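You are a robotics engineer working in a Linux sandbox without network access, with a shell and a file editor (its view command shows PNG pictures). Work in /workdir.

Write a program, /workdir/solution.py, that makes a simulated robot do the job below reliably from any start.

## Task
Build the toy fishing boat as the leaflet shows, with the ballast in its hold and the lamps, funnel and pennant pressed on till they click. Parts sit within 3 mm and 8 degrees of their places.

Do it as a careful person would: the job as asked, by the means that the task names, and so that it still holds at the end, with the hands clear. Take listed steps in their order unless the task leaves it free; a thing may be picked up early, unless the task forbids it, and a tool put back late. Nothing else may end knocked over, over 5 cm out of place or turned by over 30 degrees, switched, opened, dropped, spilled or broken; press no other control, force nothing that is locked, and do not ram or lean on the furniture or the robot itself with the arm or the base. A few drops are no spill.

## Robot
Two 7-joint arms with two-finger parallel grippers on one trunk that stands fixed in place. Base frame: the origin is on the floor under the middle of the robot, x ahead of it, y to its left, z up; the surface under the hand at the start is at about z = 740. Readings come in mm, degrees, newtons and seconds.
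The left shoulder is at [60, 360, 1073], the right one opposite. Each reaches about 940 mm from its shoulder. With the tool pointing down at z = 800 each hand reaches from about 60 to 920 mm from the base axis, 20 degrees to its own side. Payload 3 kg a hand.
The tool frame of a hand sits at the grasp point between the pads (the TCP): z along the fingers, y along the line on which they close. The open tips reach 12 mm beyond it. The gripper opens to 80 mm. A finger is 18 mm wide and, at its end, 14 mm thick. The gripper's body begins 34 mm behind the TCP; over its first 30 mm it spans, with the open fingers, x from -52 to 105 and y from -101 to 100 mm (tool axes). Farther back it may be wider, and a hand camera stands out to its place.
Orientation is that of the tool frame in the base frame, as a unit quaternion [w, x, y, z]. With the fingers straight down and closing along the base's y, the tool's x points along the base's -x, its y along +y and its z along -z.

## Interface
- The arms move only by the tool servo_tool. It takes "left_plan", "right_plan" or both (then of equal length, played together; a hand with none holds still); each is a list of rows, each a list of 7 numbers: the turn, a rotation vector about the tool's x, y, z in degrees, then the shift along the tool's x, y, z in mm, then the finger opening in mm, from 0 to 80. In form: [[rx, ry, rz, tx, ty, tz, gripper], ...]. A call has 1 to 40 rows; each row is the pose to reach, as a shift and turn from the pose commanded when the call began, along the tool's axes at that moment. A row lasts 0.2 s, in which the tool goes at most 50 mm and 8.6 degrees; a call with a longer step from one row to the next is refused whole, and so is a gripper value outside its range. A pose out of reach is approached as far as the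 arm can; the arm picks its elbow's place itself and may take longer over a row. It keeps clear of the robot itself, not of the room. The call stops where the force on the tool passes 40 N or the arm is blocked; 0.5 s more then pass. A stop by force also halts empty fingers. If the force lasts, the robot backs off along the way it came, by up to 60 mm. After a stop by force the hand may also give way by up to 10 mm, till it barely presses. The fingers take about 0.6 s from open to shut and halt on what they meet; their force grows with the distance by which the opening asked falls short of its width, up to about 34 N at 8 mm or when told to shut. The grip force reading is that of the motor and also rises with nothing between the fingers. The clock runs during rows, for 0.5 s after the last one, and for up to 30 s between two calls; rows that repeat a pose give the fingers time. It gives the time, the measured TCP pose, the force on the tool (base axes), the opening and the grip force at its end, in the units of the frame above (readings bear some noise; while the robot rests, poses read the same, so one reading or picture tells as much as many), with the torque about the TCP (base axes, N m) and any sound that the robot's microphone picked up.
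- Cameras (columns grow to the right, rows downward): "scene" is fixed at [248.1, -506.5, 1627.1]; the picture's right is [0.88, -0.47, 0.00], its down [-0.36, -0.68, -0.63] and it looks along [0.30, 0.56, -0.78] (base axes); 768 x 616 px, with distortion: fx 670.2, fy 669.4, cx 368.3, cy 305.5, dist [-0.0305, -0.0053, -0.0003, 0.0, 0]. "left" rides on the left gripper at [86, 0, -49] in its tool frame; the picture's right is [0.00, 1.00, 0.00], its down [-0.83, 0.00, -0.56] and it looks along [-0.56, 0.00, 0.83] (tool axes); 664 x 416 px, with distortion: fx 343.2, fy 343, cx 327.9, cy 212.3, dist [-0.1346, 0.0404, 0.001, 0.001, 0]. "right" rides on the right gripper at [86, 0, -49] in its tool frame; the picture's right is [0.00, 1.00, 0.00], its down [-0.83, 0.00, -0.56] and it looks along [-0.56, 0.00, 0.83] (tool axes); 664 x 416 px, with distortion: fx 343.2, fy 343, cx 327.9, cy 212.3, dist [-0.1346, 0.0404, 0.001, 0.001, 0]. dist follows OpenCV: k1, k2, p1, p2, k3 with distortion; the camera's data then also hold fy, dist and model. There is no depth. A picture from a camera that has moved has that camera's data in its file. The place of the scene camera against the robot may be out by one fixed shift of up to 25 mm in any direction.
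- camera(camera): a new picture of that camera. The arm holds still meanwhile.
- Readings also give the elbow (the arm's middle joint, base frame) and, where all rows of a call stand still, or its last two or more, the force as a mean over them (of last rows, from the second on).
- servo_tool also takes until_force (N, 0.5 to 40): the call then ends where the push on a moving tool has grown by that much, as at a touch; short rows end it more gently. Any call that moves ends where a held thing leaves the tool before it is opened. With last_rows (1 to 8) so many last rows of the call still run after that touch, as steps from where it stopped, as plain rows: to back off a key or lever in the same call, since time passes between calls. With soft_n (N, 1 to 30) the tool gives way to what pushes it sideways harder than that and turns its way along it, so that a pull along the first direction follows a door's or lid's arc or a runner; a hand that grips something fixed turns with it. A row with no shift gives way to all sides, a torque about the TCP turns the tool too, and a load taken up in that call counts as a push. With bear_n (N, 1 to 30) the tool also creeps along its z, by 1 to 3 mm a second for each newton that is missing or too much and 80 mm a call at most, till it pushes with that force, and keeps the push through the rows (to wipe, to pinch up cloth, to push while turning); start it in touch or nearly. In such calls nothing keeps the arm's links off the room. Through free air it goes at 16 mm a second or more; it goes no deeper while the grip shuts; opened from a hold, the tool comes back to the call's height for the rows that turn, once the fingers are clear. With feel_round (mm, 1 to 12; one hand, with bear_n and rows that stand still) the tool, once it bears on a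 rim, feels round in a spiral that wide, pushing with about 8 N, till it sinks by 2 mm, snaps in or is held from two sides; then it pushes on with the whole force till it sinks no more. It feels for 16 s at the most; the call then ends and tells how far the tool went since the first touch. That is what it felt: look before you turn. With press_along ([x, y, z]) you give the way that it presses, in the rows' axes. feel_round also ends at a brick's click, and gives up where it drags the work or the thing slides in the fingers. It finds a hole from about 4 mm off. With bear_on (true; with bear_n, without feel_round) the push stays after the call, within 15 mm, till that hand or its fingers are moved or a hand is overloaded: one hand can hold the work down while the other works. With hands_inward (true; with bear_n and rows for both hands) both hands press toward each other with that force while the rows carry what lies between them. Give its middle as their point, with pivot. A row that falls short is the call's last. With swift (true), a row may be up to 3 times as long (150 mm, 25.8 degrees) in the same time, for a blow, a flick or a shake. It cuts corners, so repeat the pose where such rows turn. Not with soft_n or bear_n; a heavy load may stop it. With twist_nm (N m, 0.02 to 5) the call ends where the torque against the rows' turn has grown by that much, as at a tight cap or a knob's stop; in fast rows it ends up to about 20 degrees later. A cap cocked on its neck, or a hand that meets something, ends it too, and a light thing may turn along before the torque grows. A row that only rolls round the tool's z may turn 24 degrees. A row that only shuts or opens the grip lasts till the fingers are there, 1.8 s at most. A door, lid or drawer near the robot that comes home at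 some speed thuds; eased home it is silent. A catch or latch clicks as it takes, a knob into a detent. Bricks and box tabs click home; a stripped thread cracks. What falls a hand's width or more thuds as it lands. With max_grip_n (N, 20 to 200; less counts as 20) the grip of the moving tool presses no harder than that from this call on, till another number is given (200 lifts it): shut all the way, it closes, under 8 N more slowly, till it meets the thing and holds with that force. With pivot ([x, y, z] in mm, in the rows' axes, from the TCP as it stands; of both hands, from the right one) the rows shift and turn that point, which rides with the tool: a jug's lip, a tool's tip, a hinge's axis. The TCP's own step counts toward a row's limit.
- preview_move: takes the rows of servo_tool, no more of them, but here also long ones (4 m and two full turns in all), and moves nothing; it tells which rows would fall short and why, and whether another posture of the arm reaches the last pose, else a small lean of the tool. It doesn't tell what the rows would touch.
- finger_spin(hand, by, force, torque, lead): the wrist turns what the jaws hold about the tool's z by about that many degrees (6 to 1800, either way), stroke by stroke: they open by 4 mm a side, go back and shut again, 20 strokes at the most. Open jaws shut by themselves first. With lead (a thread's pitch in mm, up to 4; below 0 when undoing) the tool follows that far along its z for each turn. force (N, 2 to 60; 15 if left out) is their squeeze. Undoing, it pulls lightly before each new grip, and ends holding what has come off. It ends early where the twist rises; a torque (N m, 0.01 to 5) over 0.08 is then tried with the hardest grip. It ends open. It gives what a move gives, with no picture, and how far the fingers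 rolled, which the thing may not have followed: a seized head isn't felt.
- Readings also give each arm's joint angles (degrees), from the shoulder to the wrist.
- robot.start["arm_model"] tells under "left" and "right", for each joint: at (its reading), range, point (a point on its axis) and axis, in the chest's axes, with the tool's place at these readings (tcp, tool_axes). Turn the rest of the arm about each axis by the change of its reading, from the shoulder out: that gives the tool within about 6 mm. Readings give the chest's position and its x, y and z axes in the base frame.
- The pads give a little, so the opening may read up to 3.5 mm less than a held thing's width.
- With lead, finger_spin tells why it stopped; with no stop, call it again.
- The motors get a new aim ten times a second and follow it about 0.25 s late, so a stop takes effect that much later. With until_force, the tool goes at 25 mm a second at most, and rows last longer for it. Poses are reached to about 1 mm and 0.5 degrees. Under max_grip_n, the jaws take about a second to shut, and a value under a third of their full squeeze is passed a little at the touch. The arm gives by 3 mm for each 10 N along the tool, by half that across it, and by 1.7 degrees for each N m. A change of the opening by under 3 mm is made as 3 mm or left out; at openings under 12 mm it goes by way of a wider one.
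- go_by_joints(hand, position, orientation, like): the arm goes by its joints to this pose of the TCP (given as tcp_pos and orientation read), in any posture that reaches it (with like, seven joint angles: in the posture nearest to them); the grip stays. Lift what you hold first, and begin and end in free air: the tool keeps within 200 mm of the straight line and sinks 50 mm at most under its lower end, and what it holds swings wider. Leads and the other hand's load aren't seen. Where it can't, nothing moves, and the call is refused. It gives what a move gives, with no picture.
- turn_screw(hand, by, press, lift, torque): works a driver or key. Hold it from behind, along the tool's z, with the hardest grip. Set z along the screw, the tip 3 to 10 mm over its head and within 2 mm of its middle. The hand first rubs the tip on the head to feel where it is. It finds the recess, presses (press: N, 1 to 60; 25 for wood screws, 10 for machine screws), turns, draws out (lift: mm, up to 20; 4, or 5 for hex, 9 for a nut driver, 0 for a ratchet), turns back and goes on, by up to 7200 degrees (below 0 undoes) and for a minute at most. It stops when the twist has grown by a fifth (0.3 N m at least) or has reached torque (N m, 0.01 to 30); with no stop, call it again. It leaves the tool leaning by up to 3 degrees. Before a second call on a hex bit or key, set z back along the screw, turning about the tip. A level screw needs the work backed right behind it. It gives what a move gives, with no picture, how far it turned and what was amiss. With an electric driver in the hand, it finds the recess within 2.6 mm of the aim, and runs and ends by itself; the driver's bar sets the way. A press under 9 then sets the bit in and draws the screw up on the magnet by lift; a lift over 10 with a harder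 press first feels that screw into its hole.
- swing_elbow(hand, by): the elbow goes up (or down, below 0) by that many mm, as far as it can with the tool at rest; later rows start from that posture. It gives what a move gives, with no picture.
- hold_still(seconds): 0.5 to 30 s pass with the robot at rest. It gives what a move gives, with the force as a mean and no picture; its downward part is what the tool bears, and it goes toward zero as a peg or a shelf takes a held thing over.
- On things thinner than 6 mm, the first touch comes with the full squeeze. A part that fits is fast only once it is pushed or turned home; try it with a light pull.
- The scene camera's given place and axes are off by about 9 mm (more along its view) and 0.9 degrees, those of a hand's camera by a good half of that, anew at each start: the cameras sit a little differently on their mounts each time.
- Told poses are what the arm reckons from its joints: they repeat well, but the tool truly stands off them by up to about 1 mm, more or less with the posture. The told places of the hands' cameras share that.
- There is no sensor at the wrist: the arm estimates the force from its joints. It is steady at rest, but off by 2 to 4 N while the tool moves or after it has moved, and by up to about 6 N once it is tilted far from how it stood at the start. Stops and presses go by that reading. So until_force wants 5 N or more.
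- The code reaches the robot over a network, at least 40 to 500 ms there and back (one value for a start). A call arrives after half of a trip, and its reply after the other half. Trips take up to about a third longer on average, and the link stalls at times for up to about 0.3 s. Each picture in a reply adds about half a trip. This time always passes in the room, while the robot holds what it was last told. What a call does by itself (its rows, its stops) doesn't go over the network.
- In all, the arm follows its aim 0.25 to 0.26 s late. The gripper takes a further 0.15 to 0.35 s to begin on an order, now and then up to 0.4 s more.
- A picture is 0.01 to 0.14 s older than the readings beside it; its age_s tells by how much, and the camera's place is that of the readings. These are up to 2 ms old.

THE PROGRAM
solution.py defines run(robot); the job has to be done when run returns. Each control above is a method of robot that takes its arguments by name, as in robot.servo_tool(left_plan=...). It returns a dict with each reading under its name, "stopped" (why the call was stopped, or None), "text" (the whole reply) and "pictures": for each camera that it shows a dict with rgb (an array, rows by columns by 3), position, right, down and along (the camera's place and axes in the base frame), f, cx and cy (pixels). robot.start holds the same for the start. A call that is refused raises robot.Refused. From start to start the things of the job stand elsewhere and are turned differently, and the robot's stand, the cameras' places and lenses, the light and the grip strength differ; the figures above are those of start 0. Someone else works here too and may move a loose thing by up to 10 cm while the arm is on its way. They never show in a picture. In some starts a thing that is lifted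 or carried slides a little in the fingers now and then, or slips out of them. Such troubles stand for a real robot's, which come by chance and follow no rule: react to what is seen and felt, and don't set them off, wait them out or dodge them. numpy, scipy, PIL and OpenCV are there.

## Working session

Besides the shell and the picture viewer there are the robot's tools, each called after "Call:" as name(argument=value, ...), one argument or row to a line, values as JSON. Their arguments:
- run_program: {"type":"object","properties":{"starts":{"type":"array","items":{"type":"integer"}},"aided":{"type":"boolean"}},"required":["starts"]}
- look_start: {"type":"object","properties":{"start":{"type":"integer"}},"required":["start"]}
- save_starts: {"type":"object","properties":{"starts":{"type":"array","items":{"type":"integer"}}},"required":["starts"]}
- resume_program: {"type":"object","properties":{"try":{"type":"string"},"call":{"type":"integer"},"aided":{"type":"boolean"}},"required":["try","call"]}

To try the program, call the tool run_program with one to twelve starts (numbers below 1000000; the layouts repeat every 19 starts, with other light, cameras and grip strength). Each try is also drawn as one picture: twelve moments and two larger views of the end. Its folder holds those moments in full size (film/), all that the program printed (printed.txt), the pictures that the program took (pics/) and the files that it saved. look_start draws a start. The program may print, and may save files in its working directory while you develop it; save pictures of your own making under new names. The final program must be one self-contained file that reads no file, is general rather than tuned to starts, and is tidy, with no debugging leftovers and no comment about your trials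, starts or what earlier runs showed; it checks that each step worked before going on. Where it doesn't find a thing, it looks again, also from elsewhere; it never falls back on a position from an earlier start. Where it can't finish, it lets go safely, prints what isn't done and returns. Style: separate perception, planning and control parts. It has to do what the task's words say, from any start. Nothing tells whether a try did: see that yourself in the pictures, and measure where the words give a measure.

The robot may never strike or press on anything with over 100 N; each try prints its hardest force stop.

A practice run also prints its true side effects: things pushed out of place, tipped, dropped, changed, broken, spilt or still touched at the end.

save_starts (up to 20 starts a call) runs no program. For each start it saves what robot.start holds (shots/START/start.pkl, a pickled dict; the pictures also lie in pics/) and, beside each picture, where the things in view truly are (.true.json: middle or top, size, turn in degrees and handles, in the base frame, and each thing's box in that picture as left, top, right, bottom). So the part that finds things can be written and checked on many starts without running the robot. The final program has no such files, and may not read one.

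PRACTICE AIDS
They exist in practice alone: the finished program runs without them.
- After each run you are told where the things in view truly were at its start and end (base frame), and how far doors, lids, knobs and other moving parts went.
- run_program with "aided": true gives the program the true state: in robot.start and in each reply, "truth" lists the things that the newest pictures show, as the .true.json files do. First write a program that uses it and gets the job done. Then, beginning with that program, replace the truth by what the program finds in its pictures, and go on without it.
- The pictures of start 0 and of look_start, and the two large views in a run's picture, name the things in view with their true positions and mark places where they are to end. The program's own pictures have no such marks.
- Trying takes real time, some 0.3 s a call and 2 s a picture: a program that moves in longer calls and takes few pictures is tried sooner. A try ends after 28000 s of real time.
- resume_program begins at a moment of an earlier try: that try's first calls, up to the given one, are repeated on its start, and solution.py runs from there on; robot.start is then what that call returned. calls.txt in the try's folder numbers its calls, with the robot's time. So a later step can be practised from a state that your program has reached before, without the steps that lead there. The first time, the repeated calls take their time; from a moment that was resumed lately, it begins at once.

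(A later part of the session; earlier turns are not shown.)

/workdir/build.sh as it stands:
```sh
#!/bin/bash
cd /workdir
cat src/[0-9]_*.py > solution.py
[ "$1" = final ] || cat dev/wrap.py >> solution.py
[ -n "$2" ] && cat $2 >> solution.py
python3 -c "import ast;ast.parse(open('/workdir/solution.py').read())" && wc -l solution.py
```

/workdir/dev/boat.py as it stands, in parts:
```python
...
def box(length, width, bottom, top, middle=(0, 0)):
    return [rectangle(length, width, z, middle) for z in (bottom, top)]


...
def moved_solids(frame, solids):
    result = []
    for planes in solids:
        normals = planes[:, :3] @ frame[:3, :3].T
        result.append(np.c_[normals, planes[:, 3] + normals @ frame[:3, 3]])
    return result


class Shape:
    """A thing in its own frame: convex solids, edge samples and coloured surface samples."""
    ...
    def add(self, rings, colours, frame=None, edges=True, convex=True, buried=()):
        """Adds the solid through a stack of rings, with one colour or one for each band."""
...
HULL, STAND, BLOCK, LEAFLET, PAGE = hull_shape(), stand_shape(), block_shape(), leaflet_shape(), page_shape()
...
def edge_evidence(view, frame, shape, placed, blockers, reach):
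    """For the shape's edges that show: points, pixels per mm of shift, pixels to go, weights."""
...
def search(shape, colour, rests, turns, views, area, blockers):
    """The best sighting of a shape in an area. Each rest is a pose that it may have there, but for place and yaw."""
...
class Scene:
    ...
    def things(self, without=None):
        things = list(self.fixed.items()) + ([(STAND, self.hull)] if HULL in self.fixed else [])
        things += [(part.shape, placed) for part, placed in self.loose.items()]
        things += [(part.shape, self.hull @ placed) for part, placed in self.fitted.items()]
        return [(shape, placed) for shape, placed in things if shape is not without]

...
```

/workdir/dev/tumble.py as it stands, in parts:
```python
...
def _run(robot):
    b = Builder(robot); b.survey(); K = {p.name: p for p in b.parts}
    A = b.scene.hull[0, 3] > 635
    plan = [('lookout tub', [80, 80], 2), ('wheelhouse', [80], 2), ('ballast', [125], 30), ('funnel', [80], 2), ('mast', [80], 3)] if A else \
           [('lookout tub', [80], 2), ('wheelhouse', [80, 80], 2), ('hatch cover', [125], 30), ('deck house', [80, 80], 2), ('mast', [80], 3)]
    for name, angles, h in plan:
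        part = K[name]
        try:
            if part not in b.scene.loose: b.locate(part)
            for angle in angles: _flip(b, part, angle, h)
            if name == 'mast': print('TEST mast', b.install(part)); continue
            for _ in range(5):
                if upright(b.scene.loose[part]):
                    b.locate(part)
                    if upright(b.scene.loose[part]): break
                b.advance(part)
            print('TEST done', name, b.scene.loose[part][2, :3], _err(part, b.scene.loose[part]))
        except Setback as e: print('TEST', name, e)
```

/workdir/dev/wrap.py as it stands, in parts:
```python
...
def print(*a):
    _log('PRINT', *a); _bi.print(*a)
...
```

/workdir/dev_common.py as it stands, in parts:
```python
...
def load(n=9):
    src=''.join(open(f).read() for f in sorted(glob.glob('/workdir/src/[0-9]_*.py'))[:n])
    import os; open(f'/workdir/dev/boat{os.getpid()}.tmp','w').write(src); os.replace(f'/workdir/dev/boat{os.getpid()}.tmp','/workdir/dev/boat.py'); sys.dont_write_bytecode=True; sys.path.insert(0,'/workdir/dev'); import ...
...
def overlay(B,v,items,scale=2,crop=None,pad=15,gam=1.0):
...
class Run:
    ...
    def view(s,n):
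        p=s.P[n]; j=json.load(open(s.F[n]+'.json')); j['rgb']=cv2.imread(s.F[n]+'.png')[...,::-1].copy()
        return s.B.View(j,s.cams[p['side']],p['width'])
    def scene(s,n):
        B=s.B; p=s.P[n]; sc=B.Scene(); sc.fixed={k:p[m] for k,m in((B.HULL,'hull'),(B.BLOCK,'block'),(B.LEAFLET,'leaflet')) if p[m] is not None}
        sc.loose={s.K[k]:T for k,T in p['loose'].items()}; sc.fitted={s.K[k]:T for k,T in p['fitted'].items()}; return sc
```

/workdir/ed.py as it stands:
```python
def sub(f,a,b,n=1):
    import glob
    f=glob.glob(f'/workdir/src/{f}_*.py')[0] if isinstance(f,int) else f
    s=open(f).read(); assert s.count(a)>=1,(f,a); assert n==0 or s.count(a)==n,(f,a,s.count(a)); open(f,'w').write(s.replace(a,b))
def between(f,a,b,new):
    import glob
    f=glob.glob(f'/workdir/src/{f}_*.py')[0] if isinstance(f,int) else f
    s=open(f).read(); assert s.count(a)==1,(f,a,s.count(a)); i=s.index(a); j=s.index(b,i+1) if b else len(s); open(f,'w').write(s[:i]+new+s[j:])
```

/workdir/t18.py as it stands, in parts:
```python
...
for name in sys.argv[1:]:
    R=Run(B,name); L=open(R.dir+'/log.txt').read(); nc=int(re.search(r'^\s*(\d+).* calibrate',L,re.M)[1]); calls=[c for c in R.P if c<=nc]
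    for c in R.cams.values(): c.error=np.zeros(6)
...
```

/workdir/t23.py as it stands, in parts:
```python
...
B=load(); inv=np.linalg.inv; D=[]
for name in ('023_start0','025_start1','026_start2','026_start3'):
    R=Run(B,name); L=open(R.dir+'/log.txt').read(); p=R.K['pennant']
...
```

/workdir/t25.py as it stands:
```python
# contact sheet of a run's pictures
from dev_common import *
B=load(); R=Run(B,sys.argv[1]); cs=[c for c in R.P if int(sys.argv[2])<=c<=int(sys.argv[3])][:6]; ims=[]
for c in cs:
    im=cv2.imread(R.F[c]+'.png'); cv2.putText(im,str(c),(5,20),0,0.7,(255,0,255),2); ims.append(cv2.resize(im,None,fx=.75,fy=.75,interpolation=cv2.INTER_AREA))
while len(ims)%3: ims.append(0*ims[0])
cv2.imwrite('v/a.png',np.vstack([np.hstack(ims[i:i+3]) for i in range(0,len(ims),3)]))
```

Call:
run_program(
  starts=[3,4,5,6],
  aided=true,
)

```text
start 3: the program ran to its end; ended at 82 s after 34 calls; force stops 0; side effects: none; picture: runs/028_start3/film.png
truly, at the start (base frame, mm): ballast weight middle [526.0, -332.0, 750.0], turned 26.0 degrees; hatch cover middle [702.0, -429.0, 751.0], turned -89.0 degrees; deck house middle [655.0, 260.0, 752.0], turned -139.0 degrees; wheelhouse middle [529.0, 259.0, 753.0], turned -167.0 degrees; wheelhouse roof middle [730.0, 12.0, 744.0], turned -173.0 degrees; net drum middle [743.0, 88.0, 755.0], turned 98.0 degrees; toy lifebuoy middle [453.0, 165.0, 745.0], turned 3.0 degrees; mast middle [730.0, -277.0, 809.0], turned -56.0 degrees; lookout tub middle [512.0, -429.0, 747.0], turned 93.0 degrees; roof lamp middle [445.0, -180.0, 747.0], turned -73.0 degrees; port lamp middle [647.0, -368.0, 747.0], turned 64.0 degrees; starboard lamp middle [887.0, -265.0, 747.0], turned 49.0 degrees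; ship funnel middle [493.0, -42.0, 752.0], turned -43.0 degrees; pennant middle [403.0, -53.0, 745.0], turned -32.0 degrees; toy hull middle [610.0, -50.0, 809.0], turned -90.0 degrees; mast block middle [730.0, -277.0, 754.0], turned -56.0 degrees
truly, at the end (base frame, mm): ballast weight middle [526.0, -332.0, 750.0], turned 26.0 degrees; hatch cover middle [702.0, -429.0, 751.0], turned -89.0 degrees; deck house middle [655.0, 260.0, 752.0], turned -139.0 degrees; wheelhouse middle [529.0, 259.0, 753.0], turned -167.0 degrees; wheelhouse roof middle [730.0, 12.0, 744.0], turned -173.0 degrees; net drum middle [743.0, 88.0, 755.0], turned 98.0 degrees; toy lifebuoy middle [453.0, 165.0, 745.0], turned 3.0 degrees; mast middle [730.0, -277.0, 809.0], turned -56.0 degrees; lookout tub middle [512.0, -429.0, 747.0], turned 93.0 degrees; roof lamp middle [445.0, -180.0, 747.0], turned -73.0 degrees; port lamp middle [647.0, -368.0, 747.0], turned 64.0 degrees; starboard lamp middle [887.0, -265.0, 747.0], turned 49.0 degrees; ship funnel middle [493.0, -42.0, 752.0], turned -43.0 degrees; pennant middle [403.0, -53.0, 745.0], turned -32.0 degrees; toy hull middle [610.0, -50.0, 809.0], turned -90.0 degrees; mast block middle [730.0, -277.0, 754.0], turned -56.0 degrees
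Traceback (most recent call last):
  File "solution.py", line 2025, in run
    try: _run(_Robot(robot))
         ~~~~^^^^^^^^^^^^^^^
  File "solution.py", line 2057, in _run
    for angle in angles: _flip(b, part, angle, h)
                         ~~~~~^^^^^^^^^^^^^^^^^^^
  File "solution.py", line 2035, in _flip
    placed = b.scene.loose[part]; rooms = {s: pl.surroundings(s, part.shape, 1.0) for s in SIDES}; spots = pl.spots(part, placed)
                                                                                                           ~~~~~~~~^^^^^^^^^^^^^^
  File "solution.py", line 1446, in spots
    ways = norm(grid - placed[:2, 3], axis=1) + norm(grid - self.scene.seat(part)[:2, 3], axis=1)
                                                            ~~~~~~~~~~~~~~~^^^^^^
  File "solution.py", line 917, in seat
    return self.hull @ self.fitted[self.mast] @ pose(part.seat)
                                   ^^^^^^^^^
  File "solution.py", line 922, in mast
    return next(part for part in self.fitted if part.name == 'mast')
StopIteration

calls 34 pictures 14 clock 81.2 real 104

start 4: the program ran to its end; ended at 77 s after 35 calls; force stops 0; side effects: none; picture: runs/028_start4/film.png
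truly, at the start (base frame, mm): ballast weight middle [703.0, -331.0, 750.0], turned 37.0 degrees; hatch cover middle [566.0, -233.0, 751.0], turned 116.0 degrees; deck house middle [431.0, 295.0, 752.0], turned 41.0 degrees; wheelhouse middle [470.0, 108.0, 753.0], turned 35.0 degrees; wheelhouse roof middle [605.0, 392.0, 744.0], turned -55.0 degrees; net drum middle [751.0, 254.0, 755.0], turned -59.0 degrees; toy lifebuoy middle [800.0, 331.0, 745.0], turned -84.0 degrees; mast middle [779.0, -205.0, 809.0], turned -94.0 degrees; lookout tub middle [797.0, 63.0, 747.0], turned 46.0 degrees; roof lamp middle [350.0, -206.0, 747.0], turned -57.0 degrees; port lamp middle [722.0, 9.0, 747.0], turned 162.0 degrees; starboard lamp middle [771.0, -264.0, 747.0], turned 16.0 degrees; ship funnel middle [464.0, 16.0, 752.0], turned 168.0 degrees; pennant middle [475.0, -116.0, 745.0], turned -138.0 degrees; toy hull middle [610.0, 50.0, 809.0], turned -90.0 degrees; mast block middle [779.0, -205.0, 754.0], turned -94.0 degrees
truly, at the end (base frame, mm): ballast weight middle [703.0, -331.0, 750.0], turned 37.0 degrees; hatch cover middle [566.0, -233.0, 751.0], turned 116.0 degrees; deck house middle [431.0, 295.0, 752.0], turned 41.0 degrees; wheelhouse middle [470.0, 108.0, 753.0], turned 35.0 degrees; wheelhouse roof middle [605.0, 392.0, 744.0], turned -55.0 degrees; net drum middle [751.0, 254.0, 755.0], turned -59.0 degrees; toy lifebuoy middle [800.0, 331.0, 745.0], turned -84.0 degrees; mast middle [779.0, -205.0, 809.0], turned -94.0 degrees; lookout tub middle [797.0, 63.0, 747.0], turned 46.0 degrees; roof lamp middle [350.0, -206.0, 747.0], turned -57.0 degrees; port lamp middle [722.0, 9.0, 747.0], turned 162.0 degrees; starboard lamp middle [771.0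, -264.0, 747.0], turned 16.0 degrees; ship funnel middle [464.0, 16.0, 752.0], turned 168.0 degrees; pennant middle [475.0, -116.0, 745.0], turned -138.0 degrees; toy hull middle [610.0, 50.0, 809.0], turned -90.0 degrees; leaflet middle [939.0, 78.0, 873.0], turned -88.0 degrees
Traceback (most recent call last):
  File "solution.py", line 2025, in run
    try: _run(_Robot(robot))
         ~~~~^^^^^^^^^^^^^^^
  File "solution.py", line 2057, in _run
    for angle in angles: _flip(b, part, angle, h)
                         ~~~~~^^^^^^^^^^^^^^^^^^^
  File "solution.py", line 2035, in _flip
    placed = b.scene.loose[part]; rooms = {s: pl.surroundings(s, part.shape, 1.0) for s in SIDES}; spots = pl.spots(part, placed)
                                                                                                           ~~~~~~~~^^^^^^^^^^^^^^
  File "solution.py", line 1446, in spots
    ways = norm(grid - placed[:2, 3], axis=1) + norm(grid - self.scene.seat(part)[:2, 3], axis=1)
                                                            ~~~~~~~~~~~~~~~^^^^^^
  File "solution.py", line 917, in seat
    return self.hull @ self.fitted[self.mast] @ pose(part.seat)
                                   ^^^^^^^^^
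  File "solution.py", line 922, in mast
    return next(part for part in self.fitted if part.name == 'mast')
StopIteration

calls 35 pictures 14 clock 76.6 real 101

start 5: the program ran to its end; ended at 77 s after 33 calls; force stops 0; side effects: none; picture: runs/028_start5/film.png
truly, at the start (base frame, mm): ballast weight middle [710.0, -220.0, 750.0], turned -40.0 degrees; hatch cover middle [480.0, -234.0, 751.0], turned -172.0 degrees; deck house middle [526.0, 396.0, 752.0], turned 168.0 degrees; wheelhouse middle [416.0, 207.0, 753.0], turned 66.0 degrees; wheelhouse roof middle [726.0, 442.0, 744.0], turned 115.0 degrees; net drum middle [642.0, 495.0, 755.0], turned -146.0 degrees; toy lifebuoy middle [804.0, 175.0, 745.0], turned 16.0 degrees; mast middle [813.0, -106.0, 809.0], turned -118.0 degrees; lookout tub middle [639.0, -164.0, 747.0], turned 153.0 degrees; roof lamp middle [539.0, -124.0, 747.0], turned -105.0 degrees; port lamp middle [772.0, -5.0, 747.0], turned -71.0 degrees; starboard lamp middle [538.0, 260.0, 747.0], turned -34.0 degrees; ship funnel middle [694.0, -56.0, 752.0], turned 171.0 degrees; pennant middle [496.0, 144.0, 745.0], turned -102.0 degrees; toy hull middle [660.0, 150.0, 809.0], turned -90.0 degrees
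truly, at the end (base frame, mm): ballast weight middle [710.0, -220.0, 750.0], turned -40.0 degrees; hatch cover middle [480.0, -234.0, 751.0], turned -172.0 degrees; deck house middle [526.0, 396.0, 752.0], turned 168.0 degrees; wheelhouse middle [416.0, 207.0, 753.0], turned 66.0 degrees; wheelhouse roof middle [726.0, 442.0, 744.0], turned 115.0 degrees; net drum middle [642.0, 495.0, 755.0], turned -146.0 degrees; toy lifebuoy middle [804.0, 175.0, 745.0], turned 16.0 degrees; mast middle [813.0, -106.0, 809.0], turned -118.0 degrees; lookout tub middle [639.0, -164.0, 747.0], turned 153.0 degrees; roof lamp middle [539.0, -124.0, 747.0], turned -105.0 degrees; port lamp middle [772.0, -5.0, 747.0], turned -71.0 degrees; starboard lamp middle [538.0, 260.0, 747.0], turned -34.0 degrees; ship funnel middle [694.0, -56.0, 752.0], turned 171.0 degrees; pennant middle [496.0, 144.0, 745.0], turned -102.0 degrees; toy hull middle [660.0, 150.0, 809.0], turned -90.0 degrees; leaflet middle [955.0, 172.0, 873.0], turned -89.0 degrees
Traceback (most recent call last):
  File "solution.py", line 2025, in run
    try: _run(_Robot(robot))
         ~~~~^^^^^^^^^^^^^^^
  File "solution.py", line 2057, in _run
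    for angle in angles: _flip(b, part, angle, h)
                         ~~~~~^^^^^^^^^^^^^^^^^^^
  File "solution.py", line 2035, in _flip
    placed = b.scene.loose[part]; rooms = {s: pl.surroundings(s, part.shape, 1.0) for s in SIDES}; spots = pl.spots(part, placed)
                                                                                                           ~~~~~~~~^^^^^^^^^^^^^^
  File "solution.py", line 1446, in spots
    ways = norm(grid - placed[:2, 3], axis=1) + norm(grid - self.scene.seat(part)[:2, 3], axis=1)
                                                            ~~~~~~~~~~~~~~~^^^^^^
  File "solution.py", line 917, in seat
    return self.hull @ self.fitted[self.mast] @ pose(part.seat)
                                   ^^^^^^^^^
  File "solution.py", line 922, in mast
    return next(part for part in self.fitted if part.name == 'mast')
StopIteration

calls 33 pictures 14 clock 77.0 real 114

start 6: the program ran to its end; ended at 84 s after 34 calls; force stops 0; side effects: none; picture: runs/028_start6/film.png
truly, at the start (base frame, mm): ballast weight middle [446.0, -275.0, 750.0], turned 83.0 degrees; hatch cover middle [799.0, -303.0, 751.0], turned -24.0 degrees; deck house middle [799.0, 266.0, 752.0], turned -27.0 degrees; wheelhouse middle [684.0, 349.0, 753.0], turned 6.0 degrees; wheelhouse roof middle [512.0, 366.0, 744.0], turned 170.0 degrees; net drum middle [830.0, -34.0, 755.0], turned -60.0 degrees; toy lifebuoy middle [452.0, 86.0, 745.0], turned 164.0 degrees; mast middle [668.0, -218.0, 809.0], turned -92.0 degrees; lookout tub middle [653.0, -334.0, 747.0], turned -110.0 degrees; roof lamp middle [770.0, -151.0, 747.0], turned -164.0 degrees; port lamp middle [746.0, -213.0, 747.0], turned 14.0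 degrees; starboard lamp middle [446.0, -168.0, 747.0], turned -84.0 degrees; ship funnel middle [801.0, 84.0, 752.0], turned -22.0 degrees; pennant middle [525.0, -59.0, 745.0], turned -57.0 degrees; mast block middle [668.0, -218.0, 754.0], turned -92.0 degrees; toy hull middle [660.0, 50.0, 809.0], turned -90.0 degrees
truly, at the end (base frame, mm): ballast weight middle [446.0, -275.0, 750.0], turned 83.0 degrees; hatch cover middle [799.0, -303.0, 751.0], turned -24.0 degrees; deck house middle [799.0, 266.0, 752.0], turned -27.0 degrees; wheelhouse middle [684.0, 349.0, 753.0], turned 6.0 degrees; wheelhouse roof middle [512.0, 366.0, 744.0], turned 170.0 degrees; net drum middle [830.0, -34.0, 755.0], turned -60.0 degrees; toy lifebuoy middle [452.0, 86.0, 745.0], turned 164.0 degrees; mast middle [668.0, -218.0, 809.0], turned -92.0 degrees; lookout tub middle [653.0, -334.0, 747.0], turned -110.0 degrees; roof lamp middle [770.0, -151.0, 747.0], turned -164.0 degrees; port lamp middle [746.0, -213.0, 747.0], turned 14.0 degrees; starboard lamp middle [446.0, -168.0, 747.0], turned -84.0 degrees; ship funnel middle [801.0, 84.0, 752.0], turned -22.0 degrees; pennant middle [525.0, -59.0, 745.0], turned -57.0 degrees; toy hull middle [660.0, 50.0, 809.0], turned -90.0 degrees; mast block middle [668.0, -218.0, 754.0], turned -92.0 degrees
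Traceback (most recent call last):
  File "solution.py", line 2025, in run
    try: _run(_Robot(robot))
         ~~~~^^^^^^^^^^^^^^^
  File "solution.py", line 2057, in _run
    for angle in angles: _flip(b, part, angle, h)
                         ~~~~~^^^^^^^^^^^^^^^^^^^
  File "solution.py", line 2035, in _flip
    placed = b.scene.loose[part]; rooms = {s: pl.surroundings(s, part.shape, 1.0) for s in SIDES}; spots = pl.spots(part, placed)
                                                                                                           ~~~~~~~~^^^^^^^^^^^^^^
  File "solution.py", line 1446, in spots
    ways = norm(grid - placed[:2, 3], axis=1) + norm(grid - self.scene.seat(part)[:2, 3], axis=1)
                                                            ~~~~~~~~~~~~~~~^^^^^^
  File "solution.py", line 917, in seat
    return self.hull @ self.fitted[self.mast] @ pose(part.seat)
                                   ^^^^^^^^^
  File "solution.py", line 922, in mast
    return next(part for part in self.fitted if part.name == 'mast')
StopIteration

calls 34 pictures 14 clock 83.3 real 109
```

```bash
cd /workdir && python3 - <<'EOF'
from ed import *
f='/workdir/dev/tumble.py'
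between(f,"    plan = [(","    for name, angles, h","""    plan = [('mast', [80], 3), ('lookout tub', [80, 80], 2), ('wheelhouse', [80], 2), ('ballast', [125], 30), ('funnel', [80], 2)] if A else \\
           [('mast', [80], 3), ('lookout tub', [80], 2), ('wheelhouse', [80, 80], 2), ('hatch cover', [125], 30), ('deck house', [80, 80], 2)]
""")
sub(f,"        part = K[name]\n","        part = K[name]\n        if part.on_mast and K['mast'] not in b.scene.fitted: continue\n")
sub(f,"except Setback as e: print('TEST', name, e)","except Exception as e: print('TEST', name, repr(e), _tb.format_exc()[-300:] if not isinstance(e, Setback) else '')")
EOF
./build.sh dev dev/tumble.py
```

```text
2066 solution.py
```

Call:
run_program(
  starts=[4,5],
  aided=true,
)

```text
start 4: the program ran to its end; ended at 523 s after 189 calls; force stops 0; side effects: none; picture: runs/029_start4/film.png
truly, at the start (base frame, mm): ballast weight middle [703.0, -331.0, 750.0], turned 37.0 degrees; hatch cover middle [566.0, -233.0, 751.0], turned 116.0 degrees; deck house middle [431.0, 295.0, 752.0], turned 41.0 degrees; wheelhouse middle [470.0, 108.0, 753.0], turned 35.0 degrees; wheelhouse roof middle [605.0, 392.0, 744.0], turned -55.0 degrees; net drum middle [751.0, 254.0, 755.0], turned -59.0 degrees; toy lifebuoy middle [800.0, 331.0, 745.0], turned -84.0 degrees; mast middle [779.0, -205.0, 809.0], turned -94.0 degrees; lookout tub middle [797.0, 63.0, 747.0], turned 46.0 degrees; roof lamp middle [350.0, -206.0, 747.0], turned -57.0 degrees; port lamp middle [722.0, 9.0, 747.0], turned 162.0 degrees; starboard lamp middle [771.0, -264.0, 747.0], turned 16.0 degrees; ship funnel middle [464.0, 16.0, 752.0], turned 168.0 degrees; pennant middle [475.0, -116.0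, 745.0], turned -138.0 degrees; toy hull middle [610.0, 50.0, 809.0], turned -90.0 degrees; mast block middle [779.0, -205.0, 754.0], turned -94.0 degrees
truly, at the end (base frame, mm): ballast weight middle [703.0, -331.0, 750.0], turned 37.0 degrees; hatch cover middle [566.0, -233.0, 751.0], turned 116.0 degrees; deck house middle [389.0, 332.0, 785.0], turned 148.0 degrees; wheelhouse middle [413.0, -370.0, 753.0], turned -90.0 degrees; wheelhouse roof middle [605.0, 392.0, 744.0], turned -55.0 degrees; net drum middle [751.0, 254.0, 755.0], turned -59.0 degrees; toy lifebuoy middle [800.0, 331.0, 745.0], turned -84.0 degrees; mast middle [610.0, -74.0, 830.0], turned -55.0 degrees; lookout tub middle [797.0, 63.0, 747.0], turned 46.0 degrees; roof lamp middle [350.0, -206.0, 747.0], turned -57.0 degrees; port lamp middle [722.0, 9.0, 747.0], turned 162.0 degrees; starboard lamp middle [771.0, -264.0, 747.0], turned 16.0 degrees; ship funnel middle [464.0, 16.0, 752.0], turned 168.0 degrees; pennant middle [475.0, -116.0, 745.0], turned -138.0 degrees; toy hull middle [610.0, 50.0, 809.0], turned -90.0 degrees
TEST flipped mast [ 1.  0. -0.] ERR [1.61 1.11 0.03] tilt 90/90 yaw -150.0/-59
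TEST mast True
TEST no flip lookout tub
TEST done lookout tub [ 0. -0.  1.] ERR [-0.72 -0.23 -0.03] tilt 0/0 yaw 46.0/1
TEST flipped wheelhouse [ 1. -0.  0.] ERR [ 1.75  0.91 -0.09] tilt 90/90 yaw 62.0/-152
TEST no flip wheelhouse
TEST done wheelhouse [0. 0. 1.] ERR [ 1.37  1.08 -0.1 ] tilt 0/0 yaw -90.0/-0
TEST no flip hatch cover
TEST done hatch cover [0. 0. 1.] ERR [1.49 1.07 0.32] tilt 0/0 yaw 116.0/117
TEST flipped deck house [ 1. -0.  0.] ERR [-0.    0.25  0.16] tilt 90/90 yaw 148.0/-176
TEST deck house Setback('the right arm fell short') 
calls 189 pictures 45 clock 523.4 real 273

start 5: the program ran to its end; ended at 636 s after 212 calls; force stops 0; side effects: none; picture: runs/029_start5/film.png
truly, at the start (base frame, mm): ballast weight middle [710.0, -220.0, 750.0], turned -40.0 degrees; hatch cover middle [480.0, -234.0, 751.0], turned -172.0 degrees; deck house middle [526.0, 396.0, 752.0], turned 168.0 degrees; wheelhouse middle [416.0, 207.0, 753.0], turned 66.0 degrees; wheelhouse roof middle [726.0, 442.0, 744.0], turned 115.0 degrees; net drum middle [642.0, 495.0, 755.0], turned -146.0 degrees; toy lifebuoy middle [804.0, 175.0, 745.0], turned 16.0 degrees; mast middle [813.0, -106.0, 809.0], turned -118.0 degrees; lookout tub middle [639.0, -164.0, 747.0], turned 153.0 degrees; roof lamp middle [539.0, -124.0, 747.0], turned -105.0 degrees; port lamp middle [772.0, -5.0, 747.0], turned -71.0 degrees; starboard lamp middle [538.0, 260.0, 747.0], turned -34.0 degrees; ship funnel middle [694.0, -56.0, 752.0], turned 171.0 degrees; pennant middle [496.0, 144.0, 745.0], turned -102.0 degrees; toy hull middle [660.0, 150.0, 809.0], turned -90.0 degrees
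truly, at the end (base frame, mm): ballast weight middle [710.0, -220.0, 750.0], turned -40.0 degrees; hatch cover middle [480.0, -234.0, 751.0], turned -172.0 degrees; deck house middle [526.0, 396.0, 752.0], turned 168.0 degrees; wheelhouse middle [378.0, 255.0, 753.0], turned 90.0 degrees; mast middle [660.0, 26.0, 830.0], turned -152.0 degrees; lookout tub middle [416.0, -25.0, 747.0], turned -8.0 degrees; roof lamp middle [539.0, -124.0, 747.0], turned -105.0 degrees; port lamp middle [772.0, -5.0, 747.0], turned -71.0 degrees; starboard lamp middle [538.0, 260.0, 747.0], turned -34.0 degrees; ship funnel middle [694.0, -56.0, 752.0], turned 171.0 degrees; pennant middle [496.0, 144.0, 745.0], turned -102.0 degrees; mast block middle [813.0, -106.0, 754.0], turned -118.0 degrees; toy hull middle [660.0, 150.0, 809.0], turned -90.0 degrees; leaflet middle [955.0, 172.0, 873.0], turned -89.0 degrees; wood stain tin middle [1010.0, -370.0, 799.0], turned -78.0 degrees
TEST flipped mast [ 1. -0. -0.] ERR [-0.37 -0.84 -0.05] tilt 90/90 yaw -88.0/-4
TEST mast True
TEST flipped lookout tub [1. 0. 0.] ERR [ 0.16 -0.62  0.95] tilt 90/90 yaw -120.0/149
TEST no flip lookout tub
TEST done lookout tub [0. 0. 1.] ERR [ 0.09 -1.43 -0.11] tilt 0/0 yaw -8.0/0
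TEST flipped wheelhouse [1. 0. 0.] ERR [ 0.73  1.07 -0.11] tilt 90/90 yaw -90.0/166
TEST done wheelhouse [0. 0. 1.] ERR [ 0.63  1.14 -0.1 ] tilt 0/0 yaw 90.0/0
TEST no flip ballast
TEST done ballast [0. 0. 1.] ERR [ 0.48 -0.43 -0.1 ] tilt 0/0 yaw -40.0/140
TEST no flip funnel
TEST funnel Setback('the fingers met something on the way down') 
calls 212 pictures 51 clock 635.9 real 338
```

```bash
cd /workdir && tail -22 runs/029_start4/log.txt | grep -v -E "look [lr]|settle|note_loose" | tail -9 | sed -e 's/  */ /g' | cut -c1-260; echo; tail -16 runs/029_start5/log.txt | grep -v -E "look [lr]|settle|note_loose" | sed -e 's/  */ /g' | cut -c1-220
```

```text
 184 507.2 route right to [316.4 331.9 881.2] y-180 t51 rows 54 top 1260 room 18 ELBOW (1.9s)
 185 514.5 servo r 24 [281.6, -79.8, 1260.4] F [1.2, -1.1, 1.1] w 65.5 q [ 28 -51 23 137 -2 72 -49] el -425
 186 515.9 servo r 4 [279.1, -25.5, 1260.6] F [2.0, -3.7, 0.1] w 65.5 q [ 30 -44 27 133 -7 68 -56] el -409
 187 517.1 swing r 0 [279.4, -25.8, 1260.5] F [2.4, -3.3, 0.7] w 65.5 q [ 46 -39 17 133 -18 70 -47] el -444 right hand out of reach, approached as far as the arm can: row 1
 187 517.1 route right to [316.4 331.9 881.2] y-180 t51 rows 27 top 1233 room 18 (0.6s)
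 188 522.5 servo r 24 [300.4, 198.9, 926.4] F [2.0, -1.5, -1.8] w 65.5 q [ 35 27 44 118 -78 62 -28] el -201 right hand out of reach, approached as far as the arm can: row 21 (row 21: the arm would meet the other arm; s
 189 523.4 servo r 4 [300.3, 198.8, 926.5] F [2.1, -1.6, -1.5] w 65.5 q [ 35 27 44 118 -78 62 -28] el -201 right hand out of reach, approached as far as the arm can: row 1 (row 1: the arm would meet the other arm; sho
 189 523.4 PRINT TEST deck house Setback('the right arm fell short') 
 189 523.4 PRINT calls 189 pictures 45 clock 523.4 real 273

 204 597.0 route right to [ 420. -430. 1180.] y-0 t0 rows 19 top 1180 room 18 (0.1s)
 205 617.7 servo r 20 [419.2, -428.6, 1180.2] F [0.2, 1.7, 1.6] w 80.0 q [-25 -36 11 136 7 79 -17] el -294
 205 617.7 route left to [690.3 -81.9 856.9] y-99 t15 rows 38 top 1260 room 18 (0.3s)
 206 623.5 servo l 24 [588.0, -14.4, 1233.3] F [-1.3, -0.8, -0.5] w 51.5 q [ 25 28 23 57 -23 106 -57] el 240
 207 627.1 servo l 15 [686.8, -83.9, 856.6] F [-1.5, -0.5, -0.9] w 51.5 q [ 31 65 17 47 -29 78 -52] el 176
 208 627.1 recognise funnel True [713.75 -57.38 751.93] ERR [ 0.94 1.33 -0.06] tilt 90/90 yaw 171.0/-3 (0.7s)
 209 629.6 servo l 4 [693.4, -64.8, 789.5] F [-1.9, -0.8, -1.0] w 51.5 q [ 29 69 15 50 -29 72 -51] el 183
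 210 629.6 recognise funnel True [713.94 -57.51 751.85] ERR [ 1.15 1.3 -0.14] tilt 90/90 yaw 171.0/-6 (0.8s)
 211 634.0 servo l 14 7.0 [694.6, -56.2, 761.3] F [-2.0, -0.8, 0.8] w 51.5 q [ 29 71 15 50 -30 69 -51] el 184 stopped in row 13 (left hand): the force on the tool changed by as much as was asked; the commanded pose now l
 212 635.9 servo l 6 [692.0, -70.6, 813.5] F [0.1, -0.3, -1.9] w 51.5 q [ 30 67 15 50 -29 73 -51] el 180
 212 635.9 PRINT TEST funnel Setback('the fingers met something on the way down') 
 212 635.9 PRINT calls 212 pictures 51 clock 635.9 real 338
```

```bash
cd /workdir && grep -E "^ *(211|212) " runs/029_start5/calls.txt | cut -c1-600; grep "next_move == funnel" runs/029_start5/log.txt; python3 t25.py 029_start5 206 212
```

```text
211 634.0 s servo_tool
212 635.9 s servo_tool
 204  597.0 next_move == funnel left cost 8.9 w38 [694.3 -55.  755.4] y-99 t15 > [450.  571.5 755.5] y-9 t15 final False (15.2s)
```

View /workdir/v/a.png

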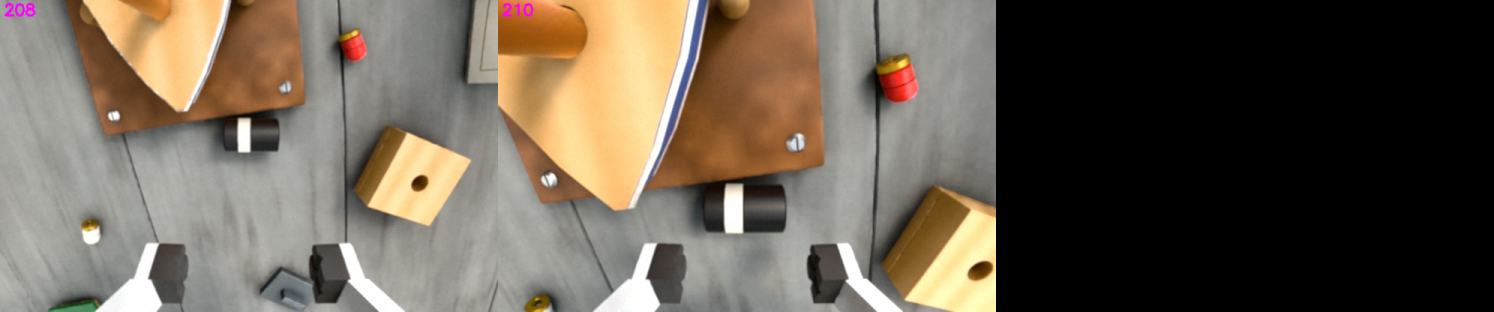

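```bash
cd /workdir && cat > t26.py <<'EOF'
from dev_common import *
B=load(); R=Run(B,sys.argv[1]); ims=[]
for c in map(int,sys.argv[2:]):
    sc=R.scene(c); ims.append(overlay(B,R.view(c),sc.things(B.LEAFLET),scale=1.15,crop='all'))
cv2.imwrite('v/a.png',np.hstack(ims))
EOF
python3 t26.py 029_start5 208 210
```

```text
(no output)
```

View /workdir/v/a.png

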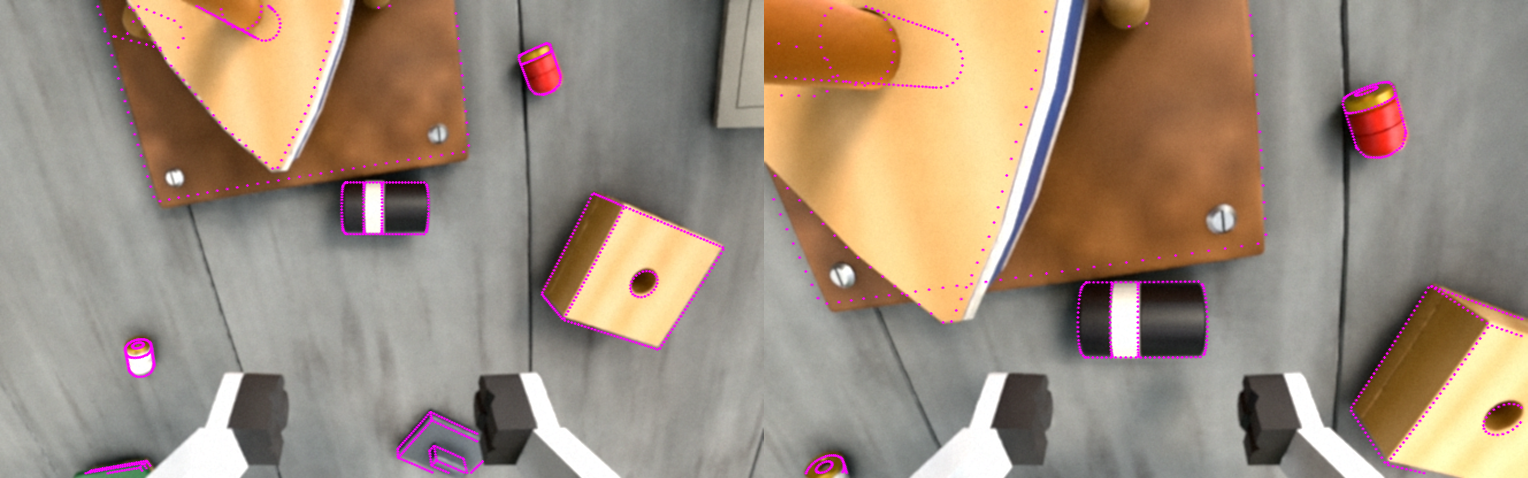

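```bash
cd /workdir && cat > t27.py <<'EOF'
from dev_common import *
import re
B=load(); D=[]
for name in ('027_start4','027_start5','027_start6','027_start7','026_start3'):
    R=Run(B,name); L=open(R.dir+'/log.txt').read(); nc=int(re.search(r'^\s*(\d+).* calibrate',L,re.M)[1]); c1=min(c for c in R.P if c>nc); H=R.P[c1]['hull']
    D+=[(R.view(c),H,B.moved_solids(H,B.HULL.solids)) for c in R.P if c<=nc][-8:]
def score(x):
    s=B.Shape(4.0).add(B.box(x[1]-x[0],2*x[2],-57,x[3],((x[0]+x[1])/2,0)),'brown'); t=0
    for v,H,bl in D:
        p,sl,gap,w=B.edge_evidence(v,v.frame,s,H,v.fingers+bl,4); t+=(w*np.exp(-(gap/1.5)**2)).sum()
    return t
x=np.array([-188,188,75,-45.]); best=score(x)
for step in (2,2,1,1,0.5):
    for i in range(4):
        for d in (1,-1):
            y=x.copy(); y[i]+=d*step
            if (s:=score(y))>best: x,best=y,s; break
    print(x,best)
EOF
python3 t27.py
```

```text
[-190.  190.   75.  -47.] 2672.4545883580877
[-190.  190.   75.  -47.] 2672.4545883580877
[-191.  190.   75.  -47.] 2673.662146685029
[-191.  190.   75.  -47.] 2673.662146685029
[-190.5  190.    74.5  -46.5] 2763.105949458169
```

```bash
cd /workdir && wc -l src/*.py && cat build.sh && grep -n "STAND\|stand" src/*.py | head -50
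```

```text
   238 src/1_geometry.py
   251 src/2_kit.py
   555 src/3_perception.py
   495 src/4_planning.py
   105 src/5_control.py
   318 src/6_job.py
  1962 total
#!/bin/bash
cd /workdir
cat src/[0-9]_*.py > solution.py
[ "$1" = final ] || cat dev/wrap.py >> solution.py
[ -n "$2" ] && cat $2 >> solution.py
python3 -c "import ast;ast.parse(open('/workdir/solution.py').read())" && wc -l solution.py
src/2_kit.py:53:def stand_shape():
src/2_kit.py:54:    stand = Shape(5.0).add(box(372, 150, -DECK_HEIGHT, -45), 'brown')
src/2_kit.py:56:        stand.add(lathe(((6.5, -45), (6.5, -8)), (x, side * y), 8), 'wood')
src/2_kit.py:57:    return stand
src/3_perception.py:5:HULL, STAND, BLOCK, LEAFLET, PAGE = hull_shape(), stand_shape(), block_shape(), leaflet_shape(), page_shape()
src/3_perception.py:268:    """The places where a colour map has a patch of this size, each with how much it stands out."""
src/3_perception.py:413:        things = list(self.fixed.items()) + ([(STAND, self.hull)] if HULL in self.fixed else [])
src/3_perception.py:422:        """Points on everything that stands about, each with the room to be added to it."""
src/3_perception.py:477:        """Searches an area for a part that may lie on the stand or the boat, too, and may lean."""
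src/4_planning.py:322:        """Fits an upright part and stands up a lying one; shifts it first where that is much the easier way."""
src/4_planning.py:363:        """Moves that stand a lying part up, or lay an inverted one down: the fingers turn it, and it drops the rest."""
src/4_planning.py:377:        """Moves that lay a part, as it rests, where it is easier to reach. The mast stands only in its block."""
src/6_job.py:248:        """Lowers the held part, and feels for the opening where it stands on a rim.
```

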